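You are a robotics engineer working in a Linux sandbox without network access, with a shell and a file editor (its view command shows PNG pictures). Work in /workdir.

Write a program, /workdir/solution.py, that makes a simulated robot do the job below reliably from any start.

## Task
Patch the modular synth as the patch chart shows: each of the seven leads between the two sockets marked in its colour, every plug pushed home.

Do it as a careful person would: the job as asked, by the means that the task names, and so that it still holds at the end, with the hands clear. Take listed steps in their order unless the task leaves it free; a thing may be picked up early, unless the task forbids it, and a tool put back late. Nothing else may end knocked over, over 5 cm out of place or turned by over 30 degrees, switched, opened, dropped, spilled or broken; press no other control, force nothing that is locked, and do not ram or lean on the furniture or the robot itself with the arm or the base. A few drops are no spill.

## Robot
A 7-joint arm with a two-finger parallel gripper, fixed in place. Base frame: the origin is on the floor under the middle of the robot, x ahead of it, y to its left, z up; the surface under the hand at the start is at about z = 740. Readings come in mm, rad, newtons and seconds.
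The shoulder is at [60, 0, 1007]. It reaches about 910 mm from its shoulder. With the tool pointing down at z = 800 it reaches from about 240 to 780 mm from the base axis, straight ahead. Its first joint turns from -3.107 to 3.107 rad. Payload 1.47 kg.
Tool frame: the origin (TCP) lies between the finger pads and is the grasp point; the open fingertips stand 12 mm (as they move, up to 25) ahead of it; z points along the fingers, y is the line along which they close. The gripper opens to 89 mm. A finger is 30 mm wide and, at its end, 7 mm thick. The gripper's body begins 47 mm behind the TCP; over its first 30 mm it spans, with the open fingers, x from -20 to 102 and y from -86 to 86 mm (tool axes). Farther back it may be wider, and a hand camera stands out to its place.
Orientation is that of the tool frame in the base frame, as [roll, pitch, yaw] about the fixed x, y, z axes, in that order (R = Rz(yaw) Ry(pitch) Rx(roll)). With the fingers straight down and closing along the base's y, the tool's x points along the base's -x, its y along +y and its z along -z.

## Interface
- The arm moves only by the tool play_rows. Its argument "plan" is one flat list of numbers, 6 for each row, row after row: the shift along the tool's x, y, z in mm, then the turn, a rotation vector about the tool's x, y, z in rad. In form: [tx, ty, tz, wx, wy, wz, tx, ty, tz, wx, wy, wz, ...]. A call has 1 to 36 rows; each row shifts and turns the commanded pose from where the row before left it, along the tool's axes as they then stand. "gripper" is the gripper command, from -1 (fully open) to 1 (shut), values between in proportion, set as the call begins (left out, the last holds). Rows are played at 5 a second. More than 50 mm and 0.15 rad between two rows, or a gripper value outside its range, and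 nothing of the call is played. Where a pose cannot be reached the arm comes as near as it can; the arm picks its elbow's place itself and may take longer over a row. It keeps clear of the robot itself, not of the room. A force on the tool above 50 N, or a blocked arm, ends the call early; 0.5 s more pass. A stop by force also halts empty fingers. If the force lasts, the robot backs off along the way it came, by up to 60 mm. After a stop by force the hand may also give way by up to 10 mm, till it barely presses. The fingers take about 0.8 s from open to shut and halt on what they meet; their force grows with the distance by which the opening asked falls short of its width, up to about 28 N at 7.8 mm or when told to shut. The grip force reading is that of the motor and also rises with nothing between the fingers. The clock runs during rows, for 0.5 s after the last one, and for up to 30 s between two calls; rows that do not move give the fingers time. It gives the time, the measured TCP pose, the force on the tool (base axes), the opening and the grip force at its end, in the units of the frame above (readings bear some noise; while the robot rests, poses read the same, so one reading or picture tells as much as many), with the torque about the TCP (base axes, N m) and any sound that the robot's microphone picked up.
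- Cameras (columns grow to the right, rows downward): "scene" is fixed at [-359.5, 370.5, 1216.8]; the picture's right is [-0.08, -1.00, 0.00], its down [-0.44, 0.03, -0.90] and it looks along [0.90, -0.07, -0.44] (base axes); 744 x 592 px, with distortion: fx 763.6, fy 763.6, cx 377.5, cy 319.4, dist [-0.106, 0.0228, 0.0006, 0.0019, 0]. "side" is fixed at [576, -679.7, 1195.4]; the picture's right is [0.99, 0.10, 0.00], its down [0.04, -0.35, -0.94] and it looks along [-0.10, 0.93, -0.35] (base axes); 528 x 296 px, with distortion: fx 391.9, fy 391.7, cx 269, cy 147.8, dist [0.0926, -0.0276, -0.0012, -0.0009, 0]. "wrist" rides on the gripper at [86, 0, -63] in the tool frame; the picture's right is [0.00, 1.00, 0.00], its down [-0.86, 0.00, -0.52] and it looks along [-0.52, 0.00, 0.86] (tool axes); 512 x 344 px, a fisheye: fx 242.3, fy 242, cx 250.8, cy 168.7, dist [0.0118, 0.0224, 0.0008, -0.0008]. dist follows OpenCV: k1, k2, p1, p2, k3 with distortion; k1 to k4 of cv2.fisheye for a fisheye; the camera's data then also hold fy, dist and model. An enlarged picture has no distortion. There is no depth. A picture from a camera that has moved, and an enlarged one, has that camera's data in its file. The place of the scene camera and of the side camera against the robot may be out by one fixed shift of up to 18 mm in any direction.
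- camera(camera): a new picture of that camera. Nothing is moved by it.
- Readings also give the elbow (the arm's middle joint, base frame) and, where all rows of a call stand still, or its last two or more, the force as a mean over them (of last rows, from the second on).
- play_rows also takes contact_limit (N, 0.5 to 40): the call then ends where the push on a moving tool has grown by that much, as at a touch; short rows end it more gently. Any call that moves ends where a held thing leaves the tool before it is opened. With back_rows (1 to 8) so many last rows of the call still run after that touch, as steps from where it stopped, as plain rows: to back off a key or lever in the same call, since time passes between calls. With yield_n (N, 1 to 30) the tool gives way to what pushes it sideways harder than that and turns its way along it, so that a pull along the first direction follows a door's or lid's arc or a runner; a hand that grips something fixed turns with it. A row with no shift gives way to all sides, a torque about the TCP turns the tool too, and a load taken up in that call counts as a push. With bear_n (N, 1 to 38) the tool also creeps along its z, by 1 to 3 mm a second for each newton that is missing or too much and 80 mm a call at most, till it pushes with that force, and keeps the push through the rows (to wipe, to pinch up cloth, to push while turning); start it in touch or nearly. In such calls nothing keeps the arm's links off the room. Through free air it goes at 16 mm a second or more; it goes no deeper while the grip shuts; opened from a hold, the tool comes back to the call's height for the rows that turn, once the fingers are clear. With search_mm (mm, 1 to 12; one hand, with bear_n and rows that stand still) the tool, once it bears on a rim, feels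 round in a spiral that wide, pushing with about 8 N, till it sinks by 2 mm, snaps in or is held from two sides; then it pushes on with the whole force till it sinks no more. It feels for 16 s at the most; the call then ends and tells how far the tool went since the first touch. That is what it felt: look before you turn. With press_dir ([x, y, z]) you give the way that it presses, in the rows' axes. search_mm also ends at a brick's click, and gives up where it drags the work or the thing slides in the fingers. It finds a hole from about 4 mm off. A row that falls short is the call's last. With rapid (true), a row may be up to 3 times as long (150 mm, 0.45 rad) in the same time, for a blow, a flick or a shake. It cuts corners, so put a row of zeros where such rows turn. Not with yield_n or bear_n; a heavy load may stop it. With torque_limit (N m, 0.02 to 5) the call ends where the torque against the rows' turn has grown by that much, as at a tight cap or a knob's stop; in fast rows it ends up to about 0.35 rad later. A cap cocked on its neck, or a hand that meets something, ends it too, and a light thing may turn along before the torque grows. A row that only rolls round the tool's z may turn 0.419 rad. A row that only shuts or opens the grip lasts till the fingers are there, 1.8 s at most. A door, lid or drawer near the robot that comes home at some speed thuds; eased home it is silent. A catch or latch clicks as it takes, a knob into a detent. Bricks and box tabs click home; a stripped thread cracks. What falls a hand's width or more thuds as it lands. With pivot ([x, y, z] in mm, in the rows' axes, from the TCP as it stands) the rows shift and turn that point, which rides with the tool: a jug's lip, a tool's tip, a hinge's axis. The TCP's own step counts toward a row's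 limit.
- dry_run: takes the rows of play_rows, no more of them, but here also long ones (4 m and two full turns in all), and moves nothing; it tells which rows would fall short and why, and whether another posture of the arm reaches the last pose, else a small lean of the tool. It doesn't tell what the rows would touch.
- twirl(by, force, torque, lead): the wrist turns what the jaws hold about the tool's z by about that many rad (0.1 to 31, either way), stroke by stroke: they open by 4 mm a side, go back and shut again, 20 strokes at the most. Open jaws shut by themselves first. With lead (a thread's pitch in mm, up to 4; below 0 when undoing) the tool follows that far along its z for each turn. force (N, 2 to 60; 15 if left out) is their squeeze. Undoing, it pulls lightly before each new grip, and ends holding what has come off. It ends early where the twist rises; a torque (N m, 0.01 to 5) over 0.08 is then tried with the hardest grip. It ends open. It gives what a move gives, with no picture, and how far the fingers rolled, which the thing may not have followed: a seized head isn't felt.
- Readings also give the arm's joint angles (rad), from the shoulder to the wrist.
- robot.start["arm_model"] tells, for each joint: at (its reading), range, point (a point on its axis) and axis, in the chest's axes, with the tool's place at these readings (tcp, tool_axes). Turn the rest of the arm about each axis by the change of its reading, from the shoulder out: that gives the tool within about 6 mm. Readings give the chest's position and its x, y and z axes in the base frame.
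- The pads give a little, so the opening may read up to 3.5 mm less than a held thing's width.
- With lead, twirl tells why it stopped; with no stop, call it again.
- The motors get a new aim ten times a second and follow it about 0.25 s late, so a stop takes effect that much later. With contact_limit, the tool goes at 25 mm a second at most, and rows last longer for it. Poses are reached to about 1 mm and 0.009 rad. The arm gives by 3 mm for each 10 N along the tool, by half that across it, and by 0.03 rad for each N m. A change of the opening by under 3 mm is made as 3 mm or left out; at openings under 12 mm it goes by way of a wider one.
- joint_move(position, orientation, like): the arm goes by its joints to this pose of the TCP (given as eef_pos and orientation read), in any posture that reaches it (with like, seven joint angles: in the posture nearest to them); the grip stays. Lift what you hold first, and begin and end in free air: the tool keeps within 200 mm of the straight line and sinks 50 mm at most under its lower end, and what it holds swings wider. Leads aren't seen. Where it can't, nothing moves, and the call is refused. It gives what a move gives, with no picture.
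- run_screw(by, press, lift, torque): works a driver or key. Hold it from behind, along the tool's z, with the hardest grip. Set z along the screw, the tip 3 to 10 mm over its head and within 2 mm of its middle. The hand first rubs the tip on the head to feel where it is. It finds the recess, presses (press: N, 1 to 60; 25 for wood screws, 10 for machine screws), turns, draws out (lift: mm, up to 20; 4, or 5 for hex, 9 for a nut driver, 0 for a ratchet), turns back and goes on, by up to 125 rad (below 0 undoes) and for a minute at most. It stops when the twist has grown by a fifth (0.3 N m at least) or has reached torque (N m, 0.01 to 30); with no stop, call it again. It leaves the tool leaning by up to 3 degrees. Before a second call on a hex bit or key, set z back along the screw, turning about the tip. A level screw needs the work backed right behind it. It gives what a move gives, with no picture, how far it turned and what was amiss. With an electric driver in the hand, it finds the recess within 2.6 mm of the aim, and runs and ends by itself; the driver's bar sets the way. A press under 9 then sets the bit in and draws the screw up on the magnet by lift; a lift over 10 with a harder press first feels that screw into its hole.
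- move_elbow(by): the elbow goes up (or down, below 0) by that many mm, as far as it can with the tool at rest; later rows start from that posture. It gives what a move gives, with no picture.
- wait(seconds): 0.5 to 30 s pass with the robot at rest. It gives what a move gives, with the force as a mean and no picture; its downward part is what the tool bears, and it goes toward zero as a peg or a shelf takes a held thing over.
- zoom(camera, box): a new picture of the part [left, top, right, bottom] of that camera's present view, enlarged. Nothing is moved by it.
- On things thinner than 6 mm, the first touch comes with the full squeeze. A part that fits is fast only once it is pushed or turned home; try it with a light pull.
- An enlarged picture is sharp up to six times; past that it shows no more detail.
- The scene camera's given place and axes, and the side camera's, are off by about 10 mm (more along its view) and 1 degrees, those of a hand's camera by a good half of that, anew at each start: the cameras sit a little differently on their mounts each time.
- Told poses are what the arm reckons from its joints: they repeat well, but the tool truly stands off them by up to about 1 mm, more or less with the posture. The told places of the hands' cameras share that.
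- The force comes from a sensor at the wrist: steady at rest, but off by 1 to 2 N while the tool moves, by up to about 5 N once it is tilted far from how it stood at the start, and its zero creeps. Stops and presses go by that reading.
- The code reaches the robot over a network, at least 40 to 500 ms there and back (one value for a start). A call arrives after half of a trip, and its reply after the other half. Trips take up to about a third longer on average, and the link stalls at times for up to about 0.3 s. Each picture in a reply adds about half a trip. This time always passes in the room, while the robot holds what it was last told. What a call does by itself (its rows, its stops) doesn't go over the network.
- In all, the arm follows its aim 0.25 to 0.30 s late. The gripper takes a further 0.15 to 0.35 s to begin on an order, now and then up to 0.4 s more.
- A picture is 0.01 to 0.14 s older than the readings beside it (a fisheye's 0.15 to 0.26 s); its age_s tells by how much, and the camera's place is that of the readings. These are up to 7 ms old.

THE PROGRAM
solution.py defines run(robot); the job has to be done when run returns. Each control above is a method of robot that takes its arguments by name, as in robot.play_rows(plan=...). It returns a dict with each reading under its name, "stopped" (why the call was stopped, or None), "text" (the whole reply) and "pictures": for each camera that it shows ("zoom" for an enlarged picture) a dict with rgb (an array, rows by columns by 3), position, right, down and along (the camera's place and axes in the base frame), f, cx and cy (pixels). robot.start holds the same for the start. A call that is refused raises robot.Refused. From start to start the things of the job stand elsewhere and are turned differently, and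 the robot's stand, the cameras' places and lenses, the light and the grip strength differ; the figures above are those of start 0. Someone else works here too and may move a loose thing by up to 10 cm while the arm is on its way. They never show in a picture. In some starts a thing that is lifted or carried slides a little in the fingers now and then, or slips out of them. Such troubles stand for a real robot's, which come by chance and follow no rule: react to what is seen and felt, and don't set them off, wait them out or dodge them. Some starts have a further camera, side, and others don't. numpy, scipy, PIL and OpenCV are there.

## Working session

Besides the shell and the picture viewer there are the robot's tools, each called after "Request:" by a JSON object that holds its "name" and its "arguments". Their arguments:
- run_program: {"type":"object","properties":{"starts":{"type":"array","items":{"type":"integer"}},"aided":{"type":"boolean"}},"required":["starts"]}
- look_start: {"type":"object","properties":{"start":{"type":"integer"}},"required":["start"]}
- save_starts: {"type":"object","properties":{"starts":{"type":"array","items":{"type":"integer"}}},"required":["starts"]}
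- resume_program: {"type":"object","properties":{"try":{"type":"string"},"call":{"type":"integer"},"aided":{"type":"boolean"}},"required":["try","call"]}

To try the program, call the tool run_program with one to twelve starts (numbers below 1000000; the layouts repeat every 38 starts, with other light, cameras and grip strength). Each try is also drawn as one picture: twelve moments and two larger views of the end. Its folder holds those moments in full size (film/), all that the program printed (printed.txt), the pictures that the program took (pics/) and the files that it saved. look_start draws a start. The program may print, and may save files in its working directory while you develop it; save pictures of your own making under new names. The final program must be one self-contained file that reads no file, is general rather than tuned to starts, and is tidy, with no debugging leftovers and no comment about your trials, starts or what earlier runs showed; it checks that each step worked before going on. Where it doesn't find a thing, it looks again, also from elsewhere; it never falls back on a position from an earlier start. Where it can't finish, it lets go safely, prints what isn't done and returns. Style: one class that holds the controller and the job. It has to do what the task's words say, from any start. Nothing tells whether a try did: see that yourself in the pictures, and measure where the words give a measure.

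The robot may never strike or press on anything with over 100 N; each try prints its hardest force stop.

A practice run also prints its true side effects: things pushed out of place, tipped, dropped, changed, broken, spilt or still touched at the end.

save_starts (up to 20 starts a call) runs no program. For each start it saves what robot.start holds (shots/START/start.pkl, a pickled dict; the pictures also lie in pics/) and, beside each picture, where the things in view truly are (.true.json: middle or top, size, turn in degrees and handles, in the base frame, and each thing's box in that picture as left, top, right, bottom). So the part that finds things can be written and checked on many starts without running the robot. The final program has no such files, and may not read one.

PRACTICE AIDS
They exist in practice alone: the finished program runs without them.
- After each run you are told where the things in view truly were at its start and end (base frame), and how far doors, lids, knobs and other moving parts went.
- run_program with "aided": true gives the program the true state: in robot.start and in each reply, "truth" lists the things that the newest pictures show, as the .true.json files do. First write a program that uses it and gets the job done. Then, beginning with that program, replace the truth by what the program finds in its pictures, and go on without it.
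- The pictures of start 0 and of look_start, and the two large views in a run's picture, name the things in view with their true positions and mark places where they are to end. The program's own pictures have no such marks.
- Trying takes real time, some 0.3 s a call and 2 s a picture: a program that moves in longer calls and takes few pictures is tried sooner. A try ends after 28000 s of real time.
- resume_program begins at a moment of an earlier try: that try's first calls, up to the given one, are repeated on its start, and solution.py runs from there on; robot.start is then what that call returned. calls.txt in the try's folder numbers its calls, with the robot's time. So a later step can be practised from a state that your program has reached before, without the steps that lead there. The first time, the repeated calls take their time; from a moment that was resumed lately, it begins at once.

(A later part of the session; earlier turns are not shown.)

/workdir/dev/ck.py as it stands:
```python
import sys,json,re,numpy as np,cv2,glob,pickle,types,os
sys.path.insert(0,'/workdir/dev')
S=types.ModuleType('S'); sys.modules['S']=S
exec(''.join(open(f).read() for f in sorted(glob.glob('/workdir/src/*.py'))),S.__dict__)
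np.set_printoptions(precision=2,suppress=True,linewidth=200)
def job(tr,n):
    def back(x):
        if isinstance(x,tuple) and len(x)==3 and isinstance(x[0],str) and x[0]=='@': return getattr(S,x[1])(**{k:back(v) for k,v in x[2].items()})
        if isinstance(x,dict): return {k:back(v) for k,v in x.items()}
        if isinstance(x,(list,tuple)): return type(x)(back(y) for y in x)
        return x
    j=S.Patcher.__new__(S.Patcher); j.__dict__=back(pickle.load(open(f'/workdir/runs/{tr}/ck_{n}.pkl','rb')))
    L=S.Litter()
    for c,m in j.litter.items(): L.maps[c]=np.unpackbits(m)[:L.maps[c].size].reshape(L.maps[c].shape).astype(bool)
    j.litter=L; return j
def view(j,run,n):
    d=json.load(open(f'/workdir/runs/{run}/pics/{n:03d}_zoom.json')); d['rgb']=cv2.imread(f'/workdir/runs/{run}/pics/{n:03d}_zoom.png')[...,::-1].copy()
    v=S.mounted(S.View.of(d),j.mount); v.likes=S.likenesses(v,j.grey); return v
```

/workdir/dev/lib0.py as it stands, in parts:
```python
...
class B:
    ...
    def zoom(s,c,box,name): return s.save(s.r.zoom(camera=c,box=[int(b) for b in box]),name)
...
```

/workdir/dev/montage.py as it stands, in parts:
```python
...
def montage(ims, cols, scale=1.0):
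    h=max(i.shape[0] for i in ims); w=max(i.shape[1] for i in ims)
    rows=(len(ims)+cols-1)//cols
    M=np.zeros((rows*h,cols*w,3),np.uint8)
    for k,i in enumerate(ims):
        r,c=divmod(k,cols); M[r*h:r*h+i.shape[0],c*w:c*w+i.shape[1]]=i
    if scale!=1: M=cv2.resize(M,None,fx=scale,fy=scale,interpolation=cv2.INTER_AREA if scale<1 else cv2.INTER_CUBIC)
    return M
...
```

```bash
cd /workdir && ls runs/047_start35 && ls runs/047_start35/film && for s in 28 29 30 31 32 33 34 35 36 37; do echo "== $s"; cat runs/047_start$s/printed.txt; ls runs/047_start$s/pics/*zoom.png | sort -V | tail -2; done; cat dev/montage.py
```

```text
calls.txt
film
film.png
pics
printed.txt
solution.py
00_0s.png
01_48s.png
02_118s.png
03_185s.png
04_295s.png
05_458s.png
06_707s.png
07_875s.png
08_1079s.png
09_1330s.png
10_1730s.png
11_2096s.png
== 28
All seven leads are patched.
runs/047_start28/pics/902_zoom.png
runs/047_start28/pics/953_zoom.png
== 29
All seven leads are patched.
runs/047_start29/pics/854_zoom.png
runs/047_start29/pics/857_zoom.png
== 30
All seven leads are patched.
runs/047_start30/pics/850_zoom.png
runs/047_start30/pics/853_zoom.png
== 31
blue lead: the fingers met something beside the blue plug
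orange lead: there is no room at the orange plug
All seven leads are patched.
runs/047_start31/pics/946_zoom.png
runs/047_start31/pics/949_zoom.png
== 32
All seven leads are patched.
runs/047_start32/pics/867_zoom.png
runs/047_start32/pics/870_zoom.png
== 33
white lead: there is no room at the white plug
All seven leads are patched.
runs/047_start33/pics/869_zoom.png
runs/047_start33/pics/873_zoom.png
== 34
All seven leads are patched.
runs/047_start34/pics/892_zoom.png
runs/047_start34/pics/895_zoom.png
== 35
orange lead: the orange plug did not go home
orange lead: there is no clear way
orange lead: there is no clear way
orange lead: there is no clear way
orange lead: there is no clear way
All seven leads are patched.
runs/047_start35/pics/1168_zoom.png
runs/047_start35/pics/1183_zoom.png
== 36
white lead: there is no room at the white plug
All seven leads are patched.
runs/047_start36/pics/858_zoom.png
runs/047_start36/pics/861_zoom.png
== 37
blue lead: the blue plug did not find its socket
All seven leads are patched.
runs/047_start37/pics/959_zoom.png
runs/047_start37/pics/962_zoom.png
import sys, cv2, numpy as np
def montage(ims, cols, scale=1.0):
    h=max(i.shape[0] for i in ims); w=max(i.shape[1] for i in ims)
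    rows=(len(ims)+cols-1)//cols
    M=np.zeros((rows*h,cols*w,3),np.uint8)
    for k,i in enumerate(ims):
        r,c=divmod(k,cols); M[r*h:r*h+i.shape[0],c*w:c*w+i.shape[1]]=i
    if scale!=1: M=cv2.resize(M,None,fx=scale,fy=scale,interpolation=cv2.INTER_AREA if scale<1 else cv2.INTER_CUBIC)
    return M
if __name__=='__main__':
    out,cols,scale=sys.argv[1],int(sys.argv[2]),float(sys.argv[3])
    ims=[]
    for f in sys.argv[4:]:
        i=cv2.imread(f); cv2.putText(i,f[-32:],(3,14),0,0.45,(0,255,255),1); ims.append(i)
    cv2.imwrite(out,montage(ims,cols,scale))
```

View /workdir/runs/047_start35/film.png

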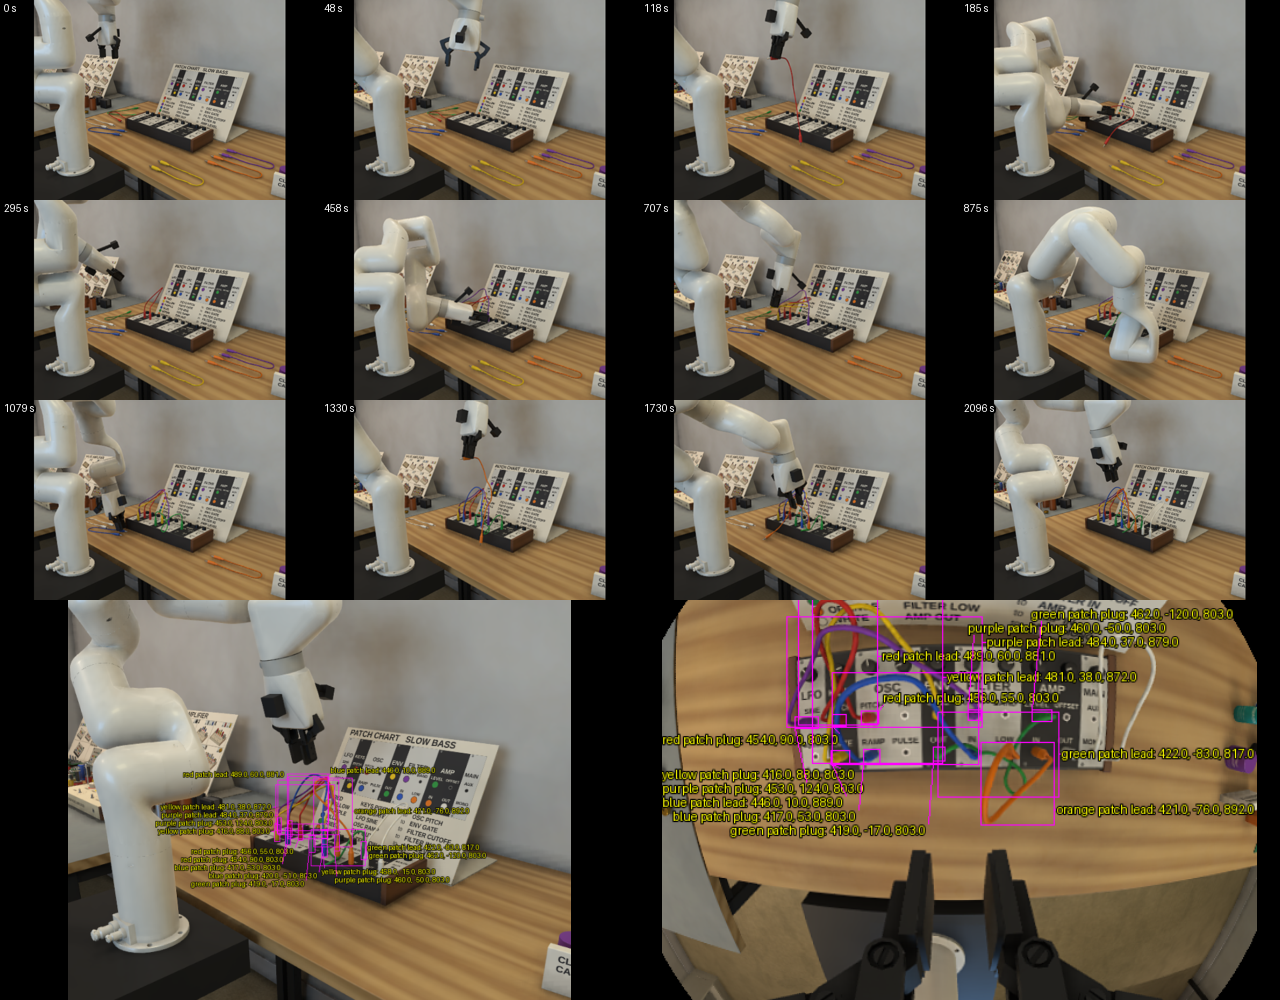

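```bash
cd /workdir && ls runs/047_start35/pics | sort -V | tail -12; tail -75 runs/047_start35/calls.txt | cut -c1-230; python3 dev/montage.py /tmp/m108.png 2 1.3 runs/047_start35/pics/1183_zoom.png runs/047_start35/pics/1168_zoom.png runs/047_start35/film/11_2096s.png runs/047_start35/film/10_1730s.png
```

```text
1153_zoom.json
1153_zoom.png
1161_zoom.json
1161_zoom.png
1163_zoom.json
1163_zoom.png
1164_zoom.json
1164_zoom.png
1168_zoom.json
1168_zoom.png
1183_zoom.json
1183_zoom.png
924 1950.3 s joint_move
925 1952.2 s joint_move
926 1954.0 s joint_move
927 1955.9 s play_rows
928 1956.5 s zoom
929 1958.4 s play_rows
930 1958.9 s zoom
931 1959.9 s zoom
932 1961.8 s play_rows
933 1963.5 s play_rows
934 1965.3 s play_rows
935 1967.9 s play_rows
936 1970.7 s play_rows
937 1971.3 s zoom
938 1973.9 s play_rows
939 1975.6 s play_rows
940 1977.6 s play_rows
941 1979.8 s play_rows
942 1982.2 s play_rows
943 1984.4 s play_rows
944 1986.8 s play_rows
945 1988.6 s play_rows
946 1990.2 s play_rows
947 1992.9 s play_rows
948 1994.3 s play_rows
949 1996.1 s joint_move
950 2002.3 s joint_move
951 2005.6 s joint_move
952 2006.9 s joint_move
953 2009.0 s play_rows
954 2010.2 s play_rows
955 2010.8 s zoom
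956 2014.2 s joint_move
957 2015.4 s play_rows
958 2015.9 s zoom
959 2019.6 s joint_move
960 2020.9 s play_rows
961 2021.3 s zoom
962 2023.4 s play_rows
963 2025.0 s play_rows
964 2025.6 s zoom
965 2028.0 s play_rows
966 2030.0 s play_rows
967 2033.3 s play_rows
968 2033.8 s zoom
969 2037.3 s play_rows
970 2039.6 s joint_move
971 2041.8 s joint_move
972 2044.0 s joint_move
973 2046.1 s joint_move
974 2047.9 s joint_move
975 2049.5 s play_rows
976 2050.0 s zoom
977 2052.2 s play_rows
978 2052.7 s zoom
979 2053.4 s zoom
980 2055.4 s play_rows
981 2058.1 s play_rows
982 2060.7 s play_rows
983 2061.1 s zoom
984 2063.9 s play_rows
985 2065.7 s play_rows
986 2067.4 s play_rows
987 2069.7 s play_rows
988 2072.0 s play_rows
989 2074.2 s play_rows
990 2076.5 s play_rows
991 2078.1 s play_rows
992 2079.8 s play_rows
993 2082.0 s play_rows
994 2083.2 s play_rows
995 2085.9 s joint_move
996 2093.7 s joint_move
997 2094.9 s play_rows
998 2095.4 s zoom
```

View /tmp/m108.png

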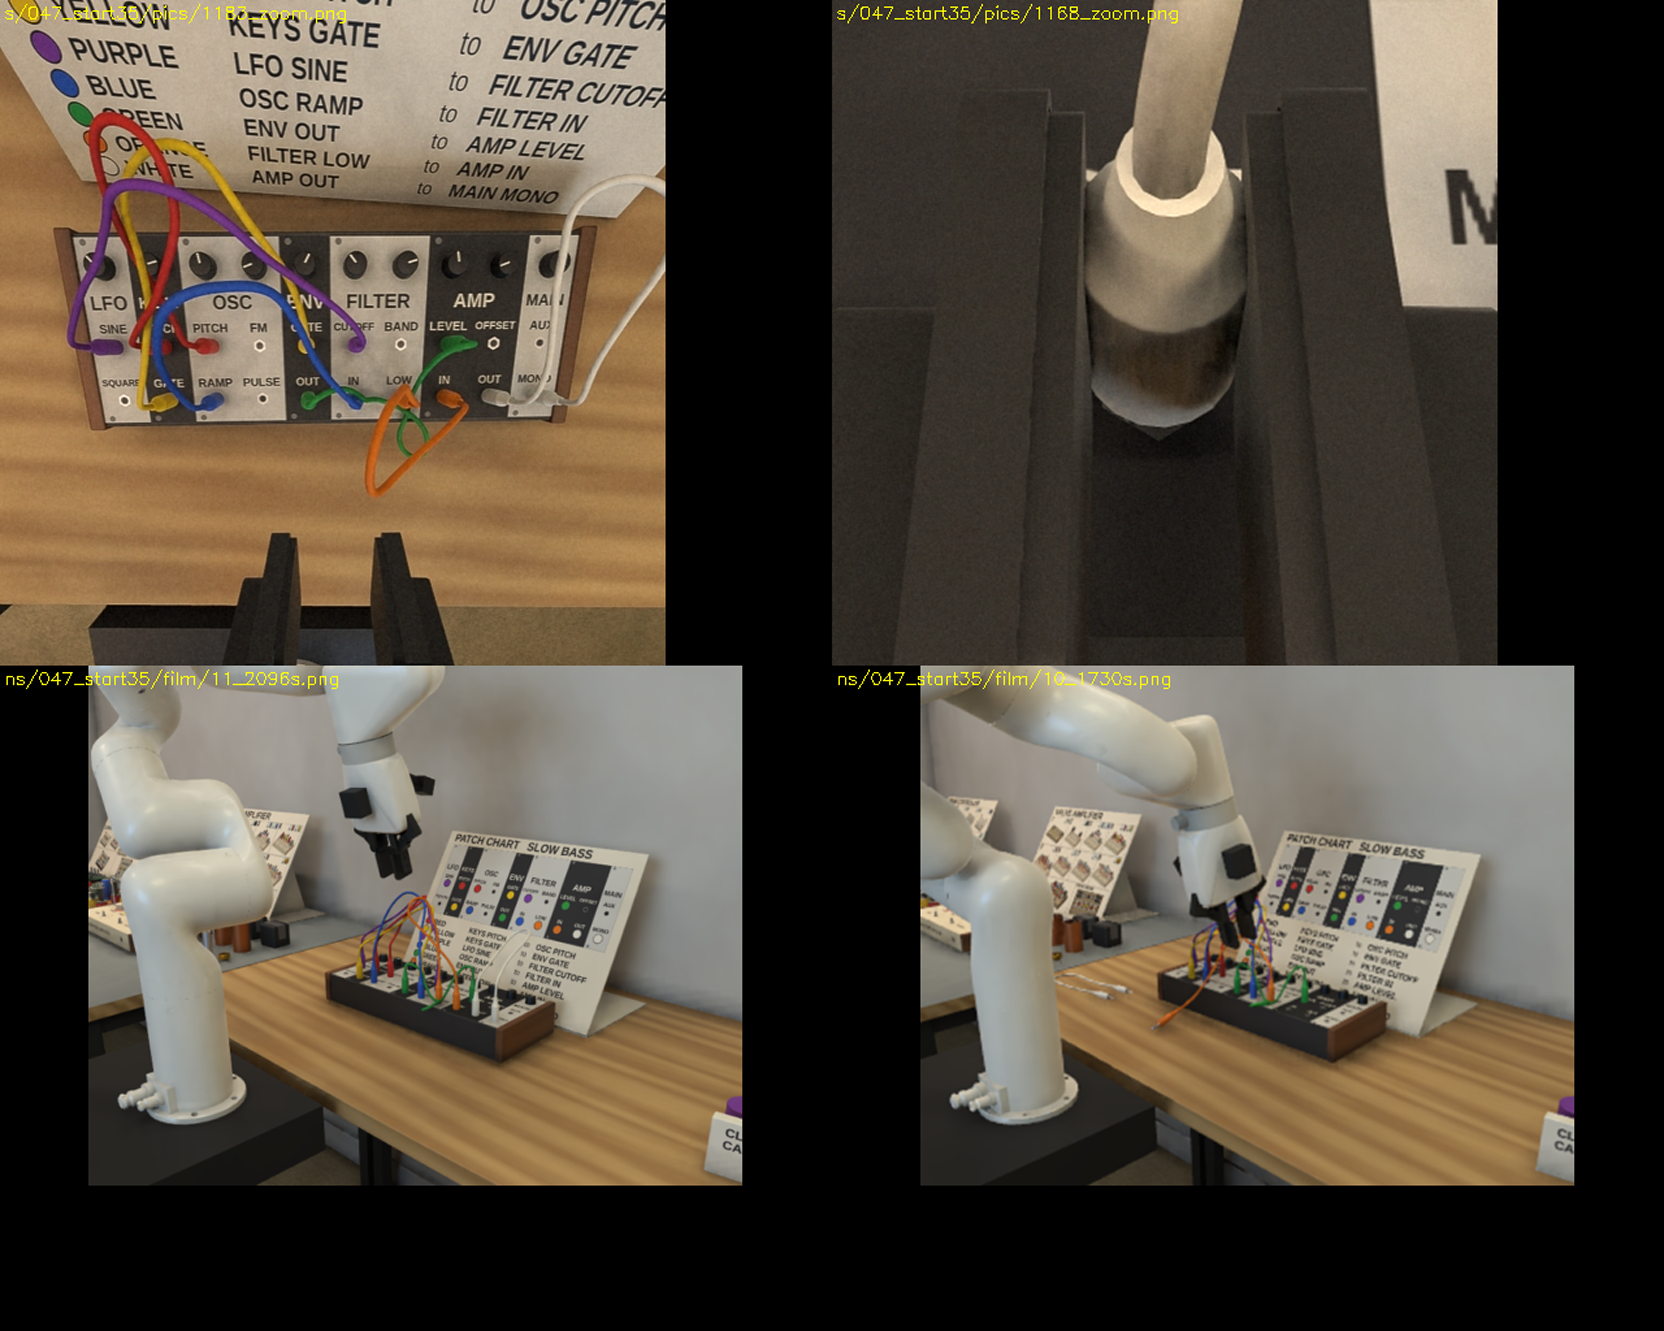

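```bash
cd /workdir && cp solution.py dev/final_047.py && cmp solution.py runs/047_start35/solution.py && for s in 28 29 30 31 32 33 34 35 36 37; do echo -n "$s: "; tail -1 runs/047_start$s/calls.txt; done; head -8 runs/047_start35/calls.txt; ls dev; ls shots | head -3; cat shots/$(ls shots | head -1)/pics/*scene*.true.json | head -c 1500
```

```text
28: 804 1481.0 s zoom
29: 792 1127.6 s zoom
30: 794 1098.2 s zoom
31: 884 1203.9 s zoom
32: 809 1276.8 s zoom
33: 805 1328.2 s zoom
34: 828 1181.0 s zoom
35: 998 2095.4 s zoom
36: 795 1139.0 s zoom
37: 896 1427.6 s zoom
1 7.5 s joint_move
2 8.8 s play_rows
3 9.3 s zoom
4 11.9 s joint_move
5 13.1 s play_rows
6 13.6 s zoom
7 16.7 s joint_move
8 17.9 s play_rows
_sol.py
at.sh
cal12.pkl
ck.py
coarse.pkl
col.py
data.py
e1.py
e10.py
e11.py
e12.py
e13.py
e14.py
e15.py
e2.py
e3.py
e4.py
e5.py
e6.py
e7.py
e8.py
e9.py
ed.py
final_047.py
geo.py
gs.py
hi.sh
kin.py
lib0.py
load.py
mk.py
montage.py
out
pic.py
pk.py
pk2.py
rec.py
show.sh
src_031
src_038
src_040
src_042
src_045
src_swivel
t1.py
t10.py
t11.py
t12.py
t13.py
t14.py
t15.py
t16.py
t17.py
t18.py
t19.py
t2.py
t20.py
t21.py
t22.py
t23.py
t24.py
t25.py
t26.py
t27.py
t28.py
t29.py
t3.py
t30.py
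t31.py
t32.py
t33.py
t34.py
t35.py
t36.py
t37.py
t38.py
t39.py
t4.py
t5.py
t6.py
t7.py
t8.py
t9.py
t_cal.py
t_ch.py
t_ch0.py
t_coarse.py
t_col.py
t_gr.py
t_held.py
t_held2.py
t_kin.py
t_pl.py
t_pl2.py
t_pl3.py
t_pl4.py
tt.py
0
1
10
{"time_s": 0.0, "things": [{"name": "red patch lead", "centre": [283.0, 505.0, 742.0], "corners": [[315.0, 436.0, 745.0], [348.0, 466.0, 745.0], [256.0, 556.0, 742.0], [233.0, 532.0, 742.0]], "top_z": 745.0, "box": [146, 428, 275, 506]}, {"name": "red patch plug", "centre": [331.0, 419.0, 745.0], "size": [10.0, 10.0, 50.0], "yaw": -135.0, "tilt": 90, "foot_top_z": [740.0, 750.0], "box": [272, 426, 309, 449]}, {"name": "red patch plug", "centre": [364.0, 448.0, 745.0], "size": [10.0, 10.0, 50.0], "yaw": -135.0, "tilt": 90, "foot_top_z": [740.0, 750.0], "box": [246, 410, 283, 432]}, {"name": "yellow patch lead", "centre": [489.0, -21.0, 742.0], "corners": [[487.0, -83.0, 742.0], [518.0, -76.0, 742.0], [491.0, 55.0, 745.0], [448.0, 44.0, 745.0]], "top_z": 745.0, "box": [579, 337, 682, 368]}, {"name": "yellow patch plug", "centre": [442.0, 67.0, 745.0], "size": [10.0, 10.0, 50.0], "yaw": -162.0, "tilt": 90, "foot_top_z": [740.0, 750.0], "box": [563, 364, 600, 376]}, {"name": "yellow patch plug", "centre": [485.0, 79.0, 745.0], "size": [10.0, 10.0, 50.0], "yaw": -162.0, "tilt": 90, "foot_top_z": [740.0, 750.0], "box": [545, 348, 580, 359]}, {"name": "purple patch lead", "centre": [802.0, -9.0, 742.0], "corners": [[815.0, -69.0, 742.0], [844.0, -56.0, 742.0], [785.0, 66.0, 745.0], [747.0, 44.0, 745.0]], "top_z": 745.0, "box": [517, 251, 592, 275]}, {"name": "purple patch plug", "centre": [735.0, 65.0, 745.0], "size": [10.0, 10.0, 50.0], "yaw": -148.0, "tilt": 90, "foot_top_z": [740
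```

```bash
cd /workdir && cat > dev/measure.py <<'EOF'
def run(robot):
    seen = {}

    def note(reply):
        for thing in reply.get("truth") or []:
            if isinstance(thing, dict) and "plug" in thing.get("name", ""):
                seen[(thing["name"], tuple(thing["centre"]))] = thing.get("tilt")

    note(robot.start)
    note(robot.camera(camera="wrist"))
    for left in (100, 180, 260, 340):
        for top in (20, 110):
            note(robot.zoom(camera="wrist", box=[left, top, left + 110, top + 110]))
    note(robot.camera(camera="scene"))
    print(len(seen), "plugs")
    for (name, centre), tilt in sorted(seen.items()):
        print(name.split()[0], list(centre), tilt, end="; ")
    print()
EOF
cp dev/measure.py solution.py
```

```text
(no output)
```

Request:
{"name": "resume_program", "arguments": {"try": "047_start35", "call": 998, "aided": true}}

```text
start 35: the program ran to its end; ended at 2028 s after 10 calls; force stops 0; side effects: none; picture: runs/048_start35/film.png
truly, at the start (base frame, mm): red patch lead middle [474.0, 339.0, 744.0]; red patch plug middle [435.0, 251.0, 745.0], turned 169.0 degrees; red patch plug middle [473.0, 238.0, 745.0], turned 180.0 degrees; yellow patch lead middle [264.0, -295.0, 742.0]; yellow patch plug middle [234.0, -200.0, 745.0], turned -173.0 degrees; yellow patch plug middle [278.0, -196.0, 745.0], turned -172.0 degrees; purple patch lead middle [499.0, -412.0, 742.0]; purple patch plug middle [466.0, -318.0, 745.0], turned -171.0 degrees; purple patch plug middle [510.0, -313.0, 745.0], turned -170.0 degrees; blue patch lead middle [301.0, 214.0, 742.0]; blue patch plug middle [319.0, 117.0, 745.0], turned -155.0 degrees; blue patch plug middle [360.0, 134.0, 745.0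], turned -153.0 degrees; green patch lead middle [514.0, 363.0, 743.0]; green patch plug middle [545.0, 258.0, 745.0], turned 34.0 degrees; green patch plug middle [627.0, 352.0, 745.0], turned 75.0 degrees; orange patch lead middle [419.0, -406.0, 742.0]
truly, at the end (base frame, mm): red patch lead middle [480.0, 35.0, 871.0]; red patch plug middle [456.0, 55.0, 803.0], turned 167.0 degrees; red patch plug middle [454.0, 89.0, 803.0], turned 117.0 degrees; yellow patch lead middle [400.0, 21.0, 808.0]; yellow patch plug middle [287.0, 44.0, 747.0], turned 54.0 degrees; yellow patch plug middle [415.0, 88.0, 803.0], turned -23.0 degrees; purple patch lead middle [411.0, 36.0, 813.0]; purple patch plug middle [303.0, 51.0, 746.0], turned 39.0 degrees; purple patch plug middle [453.0, 124.0, 803.0], turned -30.0 degrees; blue patch lead middle [423.0, 31.0, 847.0]; blue patch plug middle [346.0, 49.0, 754.0], turned -168.0 degrees; blue patch plug middle [421.0, -51.0, 809.0], turned -119.0 degrees; green patch lead middle [418.0, -52.0, 804.0]; green patch plug middle [462.0, -120.0, 803.0], turned 39.0 degrees; green patch plug middle [370.0, 63.0, 754.0], turned -71.0 degrees; orange patch lead middle [402.0, -34.0, 810.0]
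10 plugs
blue [346.0, 49.0, 754.0] 59; blue [421.0, -51.0, 809.0] 1; green [370.0, 63.0, 754.0] 59; green [462.0, -120.0, 803.0] 0; purple [303.0, 51.0, 746.0] 83; purple [453.0, 124.0, 803.0] 0; red [454.0, 89.0, 803.0] 0; red [456.0, 55.0, 803.0] 0; yellow [287.0, 44.0, 747.0] 80; yellow [415.0, 88.0, 803.0] 0;
```

```bash
cd /workdir && cp dev/final_047.py solution.py && cmp solution.py runs/047_start35/solution.py && echo restored && ls runs/047_start35/pics/*.png | sort -V | tail -60 | xargs -n1 basename | tr '\n' ' '; echo; cat runs/047_start35/pics/1183_zoom.json; echo; sed -n 780,925p runs/047_start35/calls.txt | awk '{printf "%s:%s:%s ", $1,$2,substr($4,1,1)}'; python3 -c "
import cv2;print(cv2.imread('runs/047_start35/film/11_2096s.png').shape)"
```

```text
restored
738_zoom.png 739_zoom.png 745_zoom.png 747_zoom.png 765_zoom.png 768_zoom.png 771_zoom.png 774_zoom.png 779_zoom.png 796_zoom.png 798_zoom.png 799_zoom.png 800_zoom.png 806_zoom.png 808_zoom.png 848_zoom.png 870_zoom.png 902_zoom.png 934_zoom.png 967_zoom.png 989_zoom.png 994_zoom.png 998_zoom.png 1001_zoom.png 1004_zoom.png 1007_zoom.png 1010_zoom.png 1013_zoom.png 1016_zoom.png 1019_zoom.png 1022_zoom.png 1026_zoom.png 1030_zoom.png 1033_zoom.png 1036_zoom.png 1039_zoom.png 1043_zoom.png 1052_zoom.png 1054_zoom.png 1055_zoom.png 1061_zoom.png 1080_zoom.png 1083_zoom.png 1087_zoom.png 1090_zoom.png 1096_zoom.png 1112_zoom.png 1114_zoom.png 1115_zoom.png 1121_zoom.png 1139_zoom.png 1142_zoom.png 1146_zoom.png 1149_zoom.png 1153_zoom.png 1161_zoom.png 1163_zoom.png 1164_zoom.png 1168_zoom.png 1183_zoom.png 
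{"position": [454.8, -24.8, 1092.8], "right": [0.0325, -0.999, 0.0315], "down": [-0.9572, -0.022, 0.2889], "along": [-0.2879, -0.0395, -0.9569], "f": 292.6, "cx": 252.1, "cy": 352.7, "age_s": 0.251}
780:1652.0:p 781:1655.7:j 782:1657.4:j 783:1660.8:j 784:1662.9:j 785:1664.1:p 786:1664.6:z 787:1670.2:j 788:1672.3:j 789:1674.4:p 790:1677.4:p 791:1679.5:p 792:1681.1:p 793:1683.2:p 794:1685.5:p 795:1687.7:p 796:1689.9:p 797:1692.2:p 798:1694.4:p 799:1696.0:p 800:1697.6:p 801:1699.3:p 802:1701.6:p 803:1702.8:p 804:1705.5:j 805:1708.4:j 806:1710.8:p 807:1712.0:p 808:1712.5:z 809:1717.9:j 810:1720.0:j 811:1721.4:j 812:1722.7:p 813:1723.2:z 814:1729.8:j 815:1731.2:p 816:1731.7:z 817:1734.4:j 818:1735.6:p 819:1736.1:z 820:1740.4:j 821:1741.6:p 822:1742.2:z 823:1746.5:j 824:1747.9:p 825:1748.4:z 826:1751.2:j 827:1752.4:p 828:1752.9:z 829:1758.6:j 830:1759.9:p 831:1760.5:z 832:1764.1:j 833:1765.3:p 834:1765.9:z 835:1769.1:j 836:1770.4:p 837:1771.0:z 838:1774.9:j 839:1777.1:p 840:1777.5:z 841:1782.0:j 842:1784.2:j 843:1785.5:p 844:1786.0:z 845:1789.3:j 846:1791.1:j 847:1792.4:p 848:1793.0:z 849:1796.8:j 850:1798.0:p 851:1798.7:z 852:1805.2:j 853:1806.6:p 854:1807.2:z 855:1809.3:p 856:1810.7:p 857:1811.2:z 858:1813.6:p 859:1815.6:p 860:1818.8:p 861:1819.4:z 862:1822.4:p 863:1825.8:j 864:1827.8:j 865:1830.1:j 866:1832.0:j 867:1833.8:j 868:1835.6:p 869:1836.1:z 870:1838.3:p 871:1838.8:z 872:1839.6:z 873:1841.5:p 874:1843.2:p 875:1844.9:p 876:1847.5:p 877:1850.0:p 878:1850.5:z 879:1853.5:p 880:1855.2:p 881:1856.9:p 882:1858.9:p 883:1861.1:p 884:1863.3:p 885:1865.7:p 886:1867.4:p 887:1869.8:p 888:1872.8:p 889:1874.2:p 890:1876.3:j 891:1877.7:j 892:1889.7:j 893:1893.0:j 894:1894.4:j 895:1896.7:p 896:1898.0:p 897:1898.6:z 898:1902.8:j 899:1904.0:p 900:1904.7:z 901:1909.3:j 902:1910.8:j 903:1912.1:p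 904:1912.6:z 905:1914.6:p 906:1916.0:p 907:1916.6:z 908:1919.7:p 909:1921.0:p 910:1923.2:p 911:1926.4:p 912:1927.1:z 913:1929.9:j 914:1931.2:j 915:1932.7:j 916:1934.7:j 917:1936.6:j 918:1939.7:w 919:1941.1:j 920:1943.2:w 921:1944.7:j 922:1946.3:j 923:1947.9:j 924:1950.3:j 925:1952.2:j (400, 640, 3)
```

```bash
cd /workdir && python3 dev/montage.py /tmp/m109.png 6 0.55 $(ls runs/047_start35/pics/*zoom.png | sort -V | tail -54 | head -36)
```

```text
(no output)
```

View /tmp/m109.png

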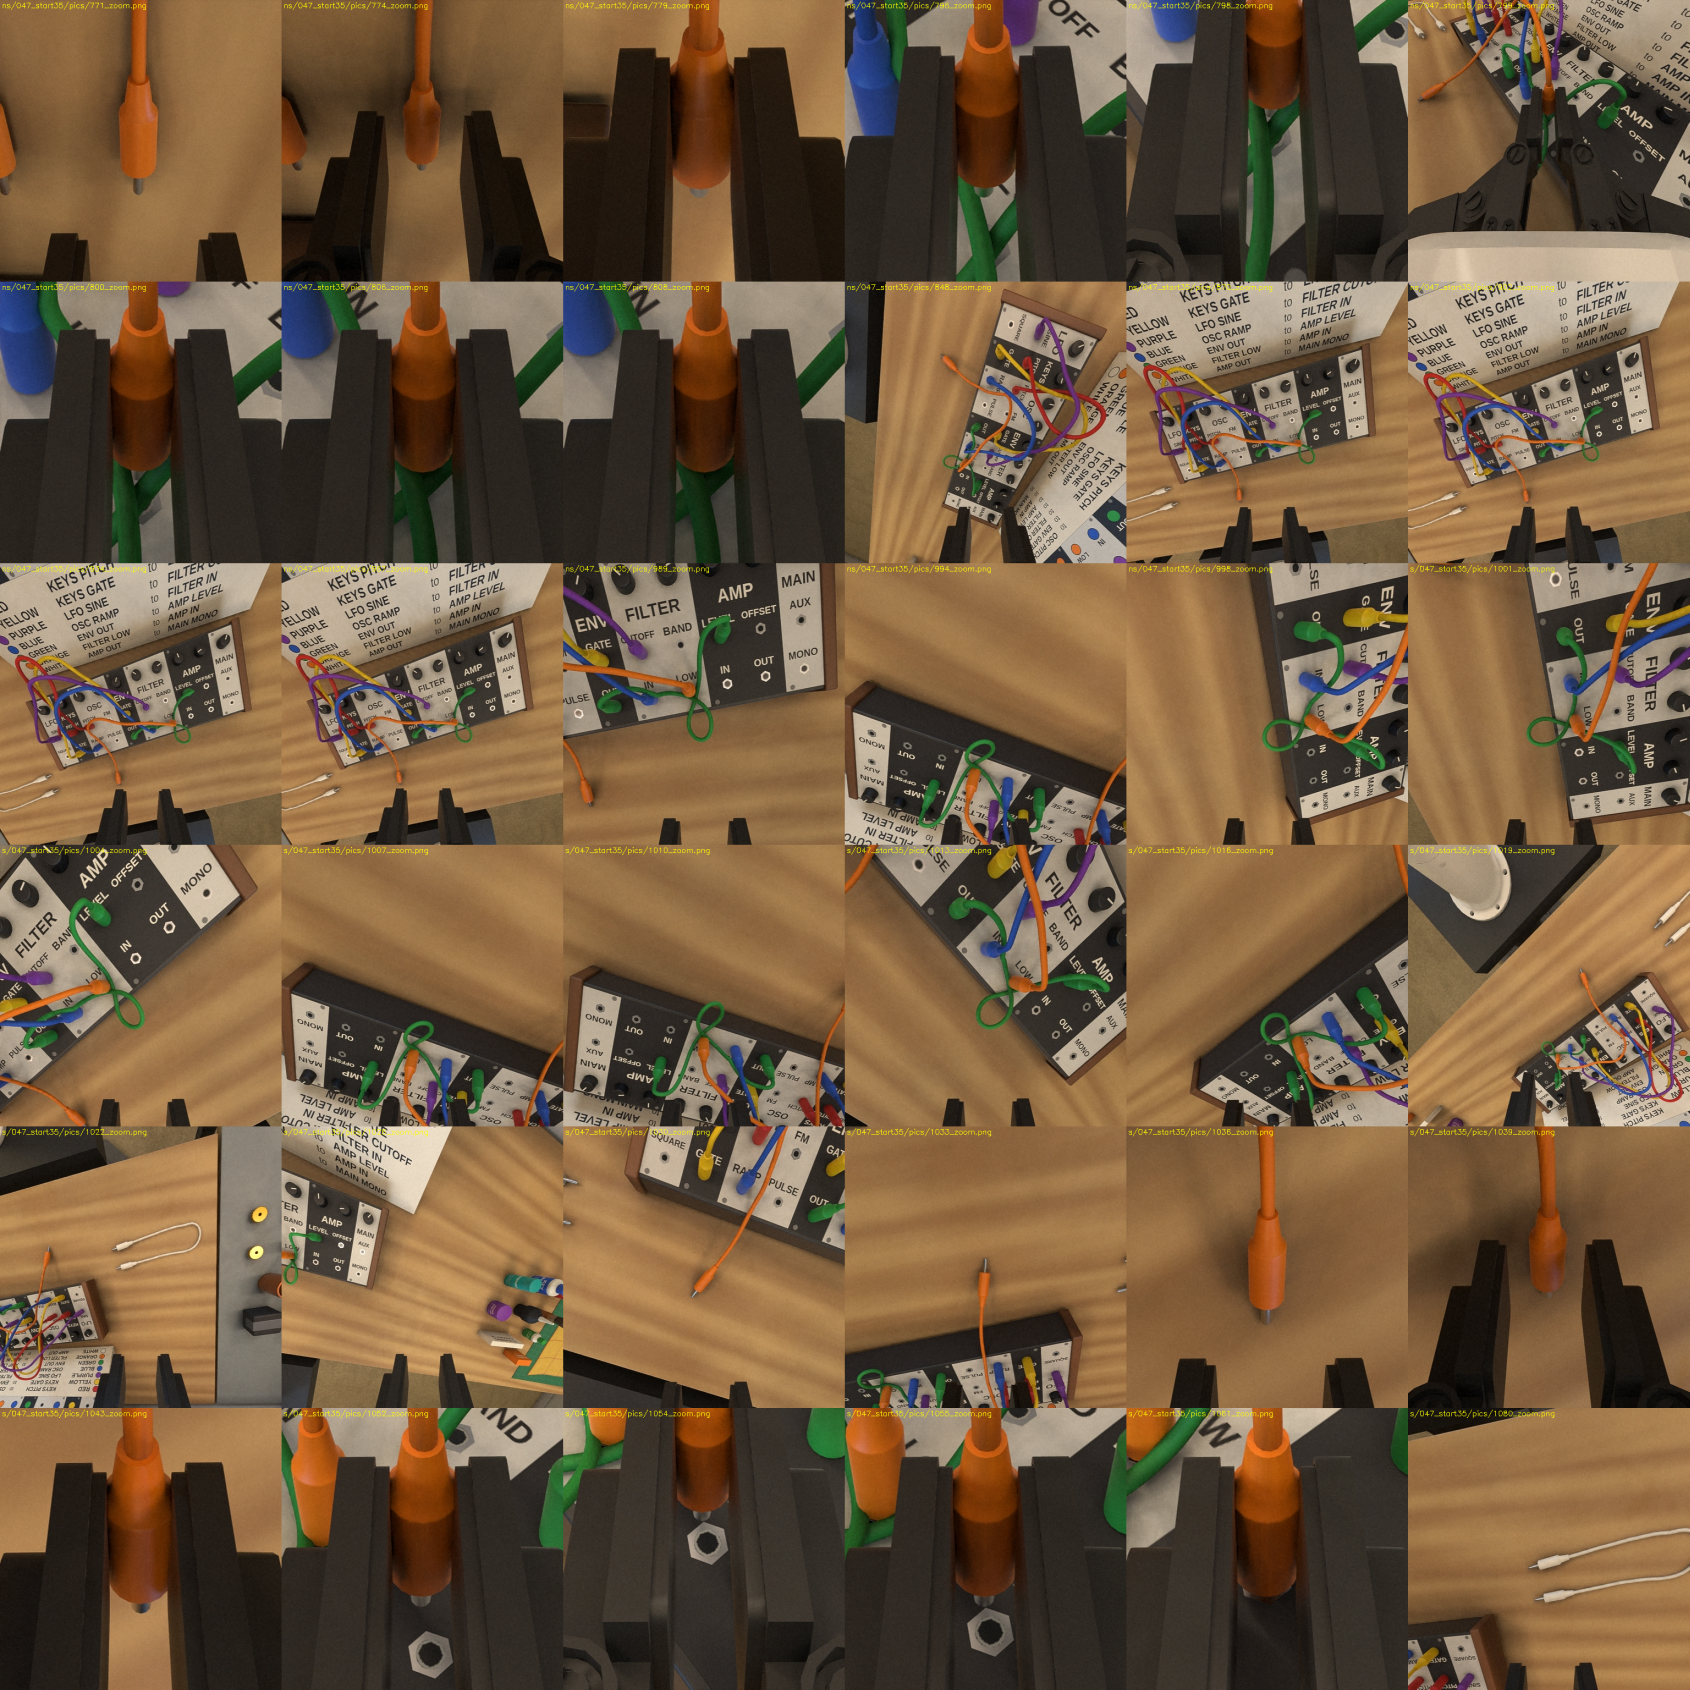

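```bash
cd /workdir && cat dev/t30.py | head -30; python3 - <<'EOF'
import cv2, numpy as np, sys
sys.path.insert(0,'dev')
from montage import montage
ims=[]
for n,(x,y) in {994:(232,395),1007:(240,390),1010:(258,370),1016:(300,385),998:(355,305),1052:(60,130),1055:(40,90),1001:(315,300)}.items():
    i=cv2.imread(f'runs/047_start35/pics/{n}_zoom.png')
    h=70 if n<1050 else 150
    x=min(max(x,h),i.shape[1]-h); y=min(max(y,h),i.shape[0]-h)
    c=cv2.resize(i[y-h:y+h,x-h:x+h],(420,420),interpolation=cv2.INTER_CUBIC)
    cv2.putText(c,str(n),(3,14),0,0.5,(0,255,255),1); ims.append(c)
cv2.imwrite('/tmp/m110.png',montage(ims,4))
EOF
```

```text
from ck import *
from S import *
import re
from multiprocessing import Pool
def cases(run):
    L=open(f'/workdir/runs/{run}/log.txt').read().split('\n'); out=[]; cur=None
    for l in L:
        m=re.match(r'> plugs_near (\w+)',l)
        if m: cur=[m[1],[]]
        m=re.match(r'   \[(\d+)\] zoom',l)
        if m and cur: cur[1].append(int(m[1]))
        if l.startswith('< plugs_near') and cur:
            for p,a in re.findall(r'Plug\(\[([^]]*)\],\[([^]]*)\]',l):
                P=Plug(np.array(p.split(),float),unit(np.array(a.split(),float)))
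                if P.bottom<TABLE+6 and len(cur[1])==2: out.append((run,cur[0],cur[1],P))
            cur=None
    return out
def pic(run,n):
    fs=sorted(glob.glob(f'/workdir/runs/{run}/pics/*_zoom.json'),key=lambda f:int(os.path.basename(f).split('_')[0]))
    zs=[int(m) for m in re.findall(r'   \[(\d+)\] zoom',open(f'/workdir/runs/{run}/log.txt').read())]
    return int(os.path.basename(fs[zs.index(n)]).split('_')[0])
def f(c):
    run,col,ns,P=c
    ck=sorted(int(x.split('_')[-1][:-4]) for x in glob.glob(f'/workdir/runs/{run}/ck_*.pkl'))[0]; j=job(run,ck)
    pair=[view(j,run,pic(run,n)) for n in ns[::-1]]
    free,s0=fit_plug(pair,col,P,None,(1.5,0.9))
    a=unit(P.a*[1,1,0]); lv=Plug(P.middle*[1,1,0]+UP*745.5+12*a,a)
    lev,s1=fit_plug(pair,col,lv,lambda p:[(p.bottom-TABLE)/0.4,p.a[2]/0.02])
    base=unit(pair[0].frame.p-pair[1].frame.p)
    return f'{run[-7:]} {ns[1]} {col[:3]} base.a={abs(base@a):.2f} was z={P.middle[2]:.1f} az={P.a[2]:.2f} | free z={free.middle[2]:.1f} az={free.a[2]:.2f} s={s0:.2f} | level z={lev.middle[2]:.1f} az={lev.a[2]:.2f} s={s1:.2f}'
```

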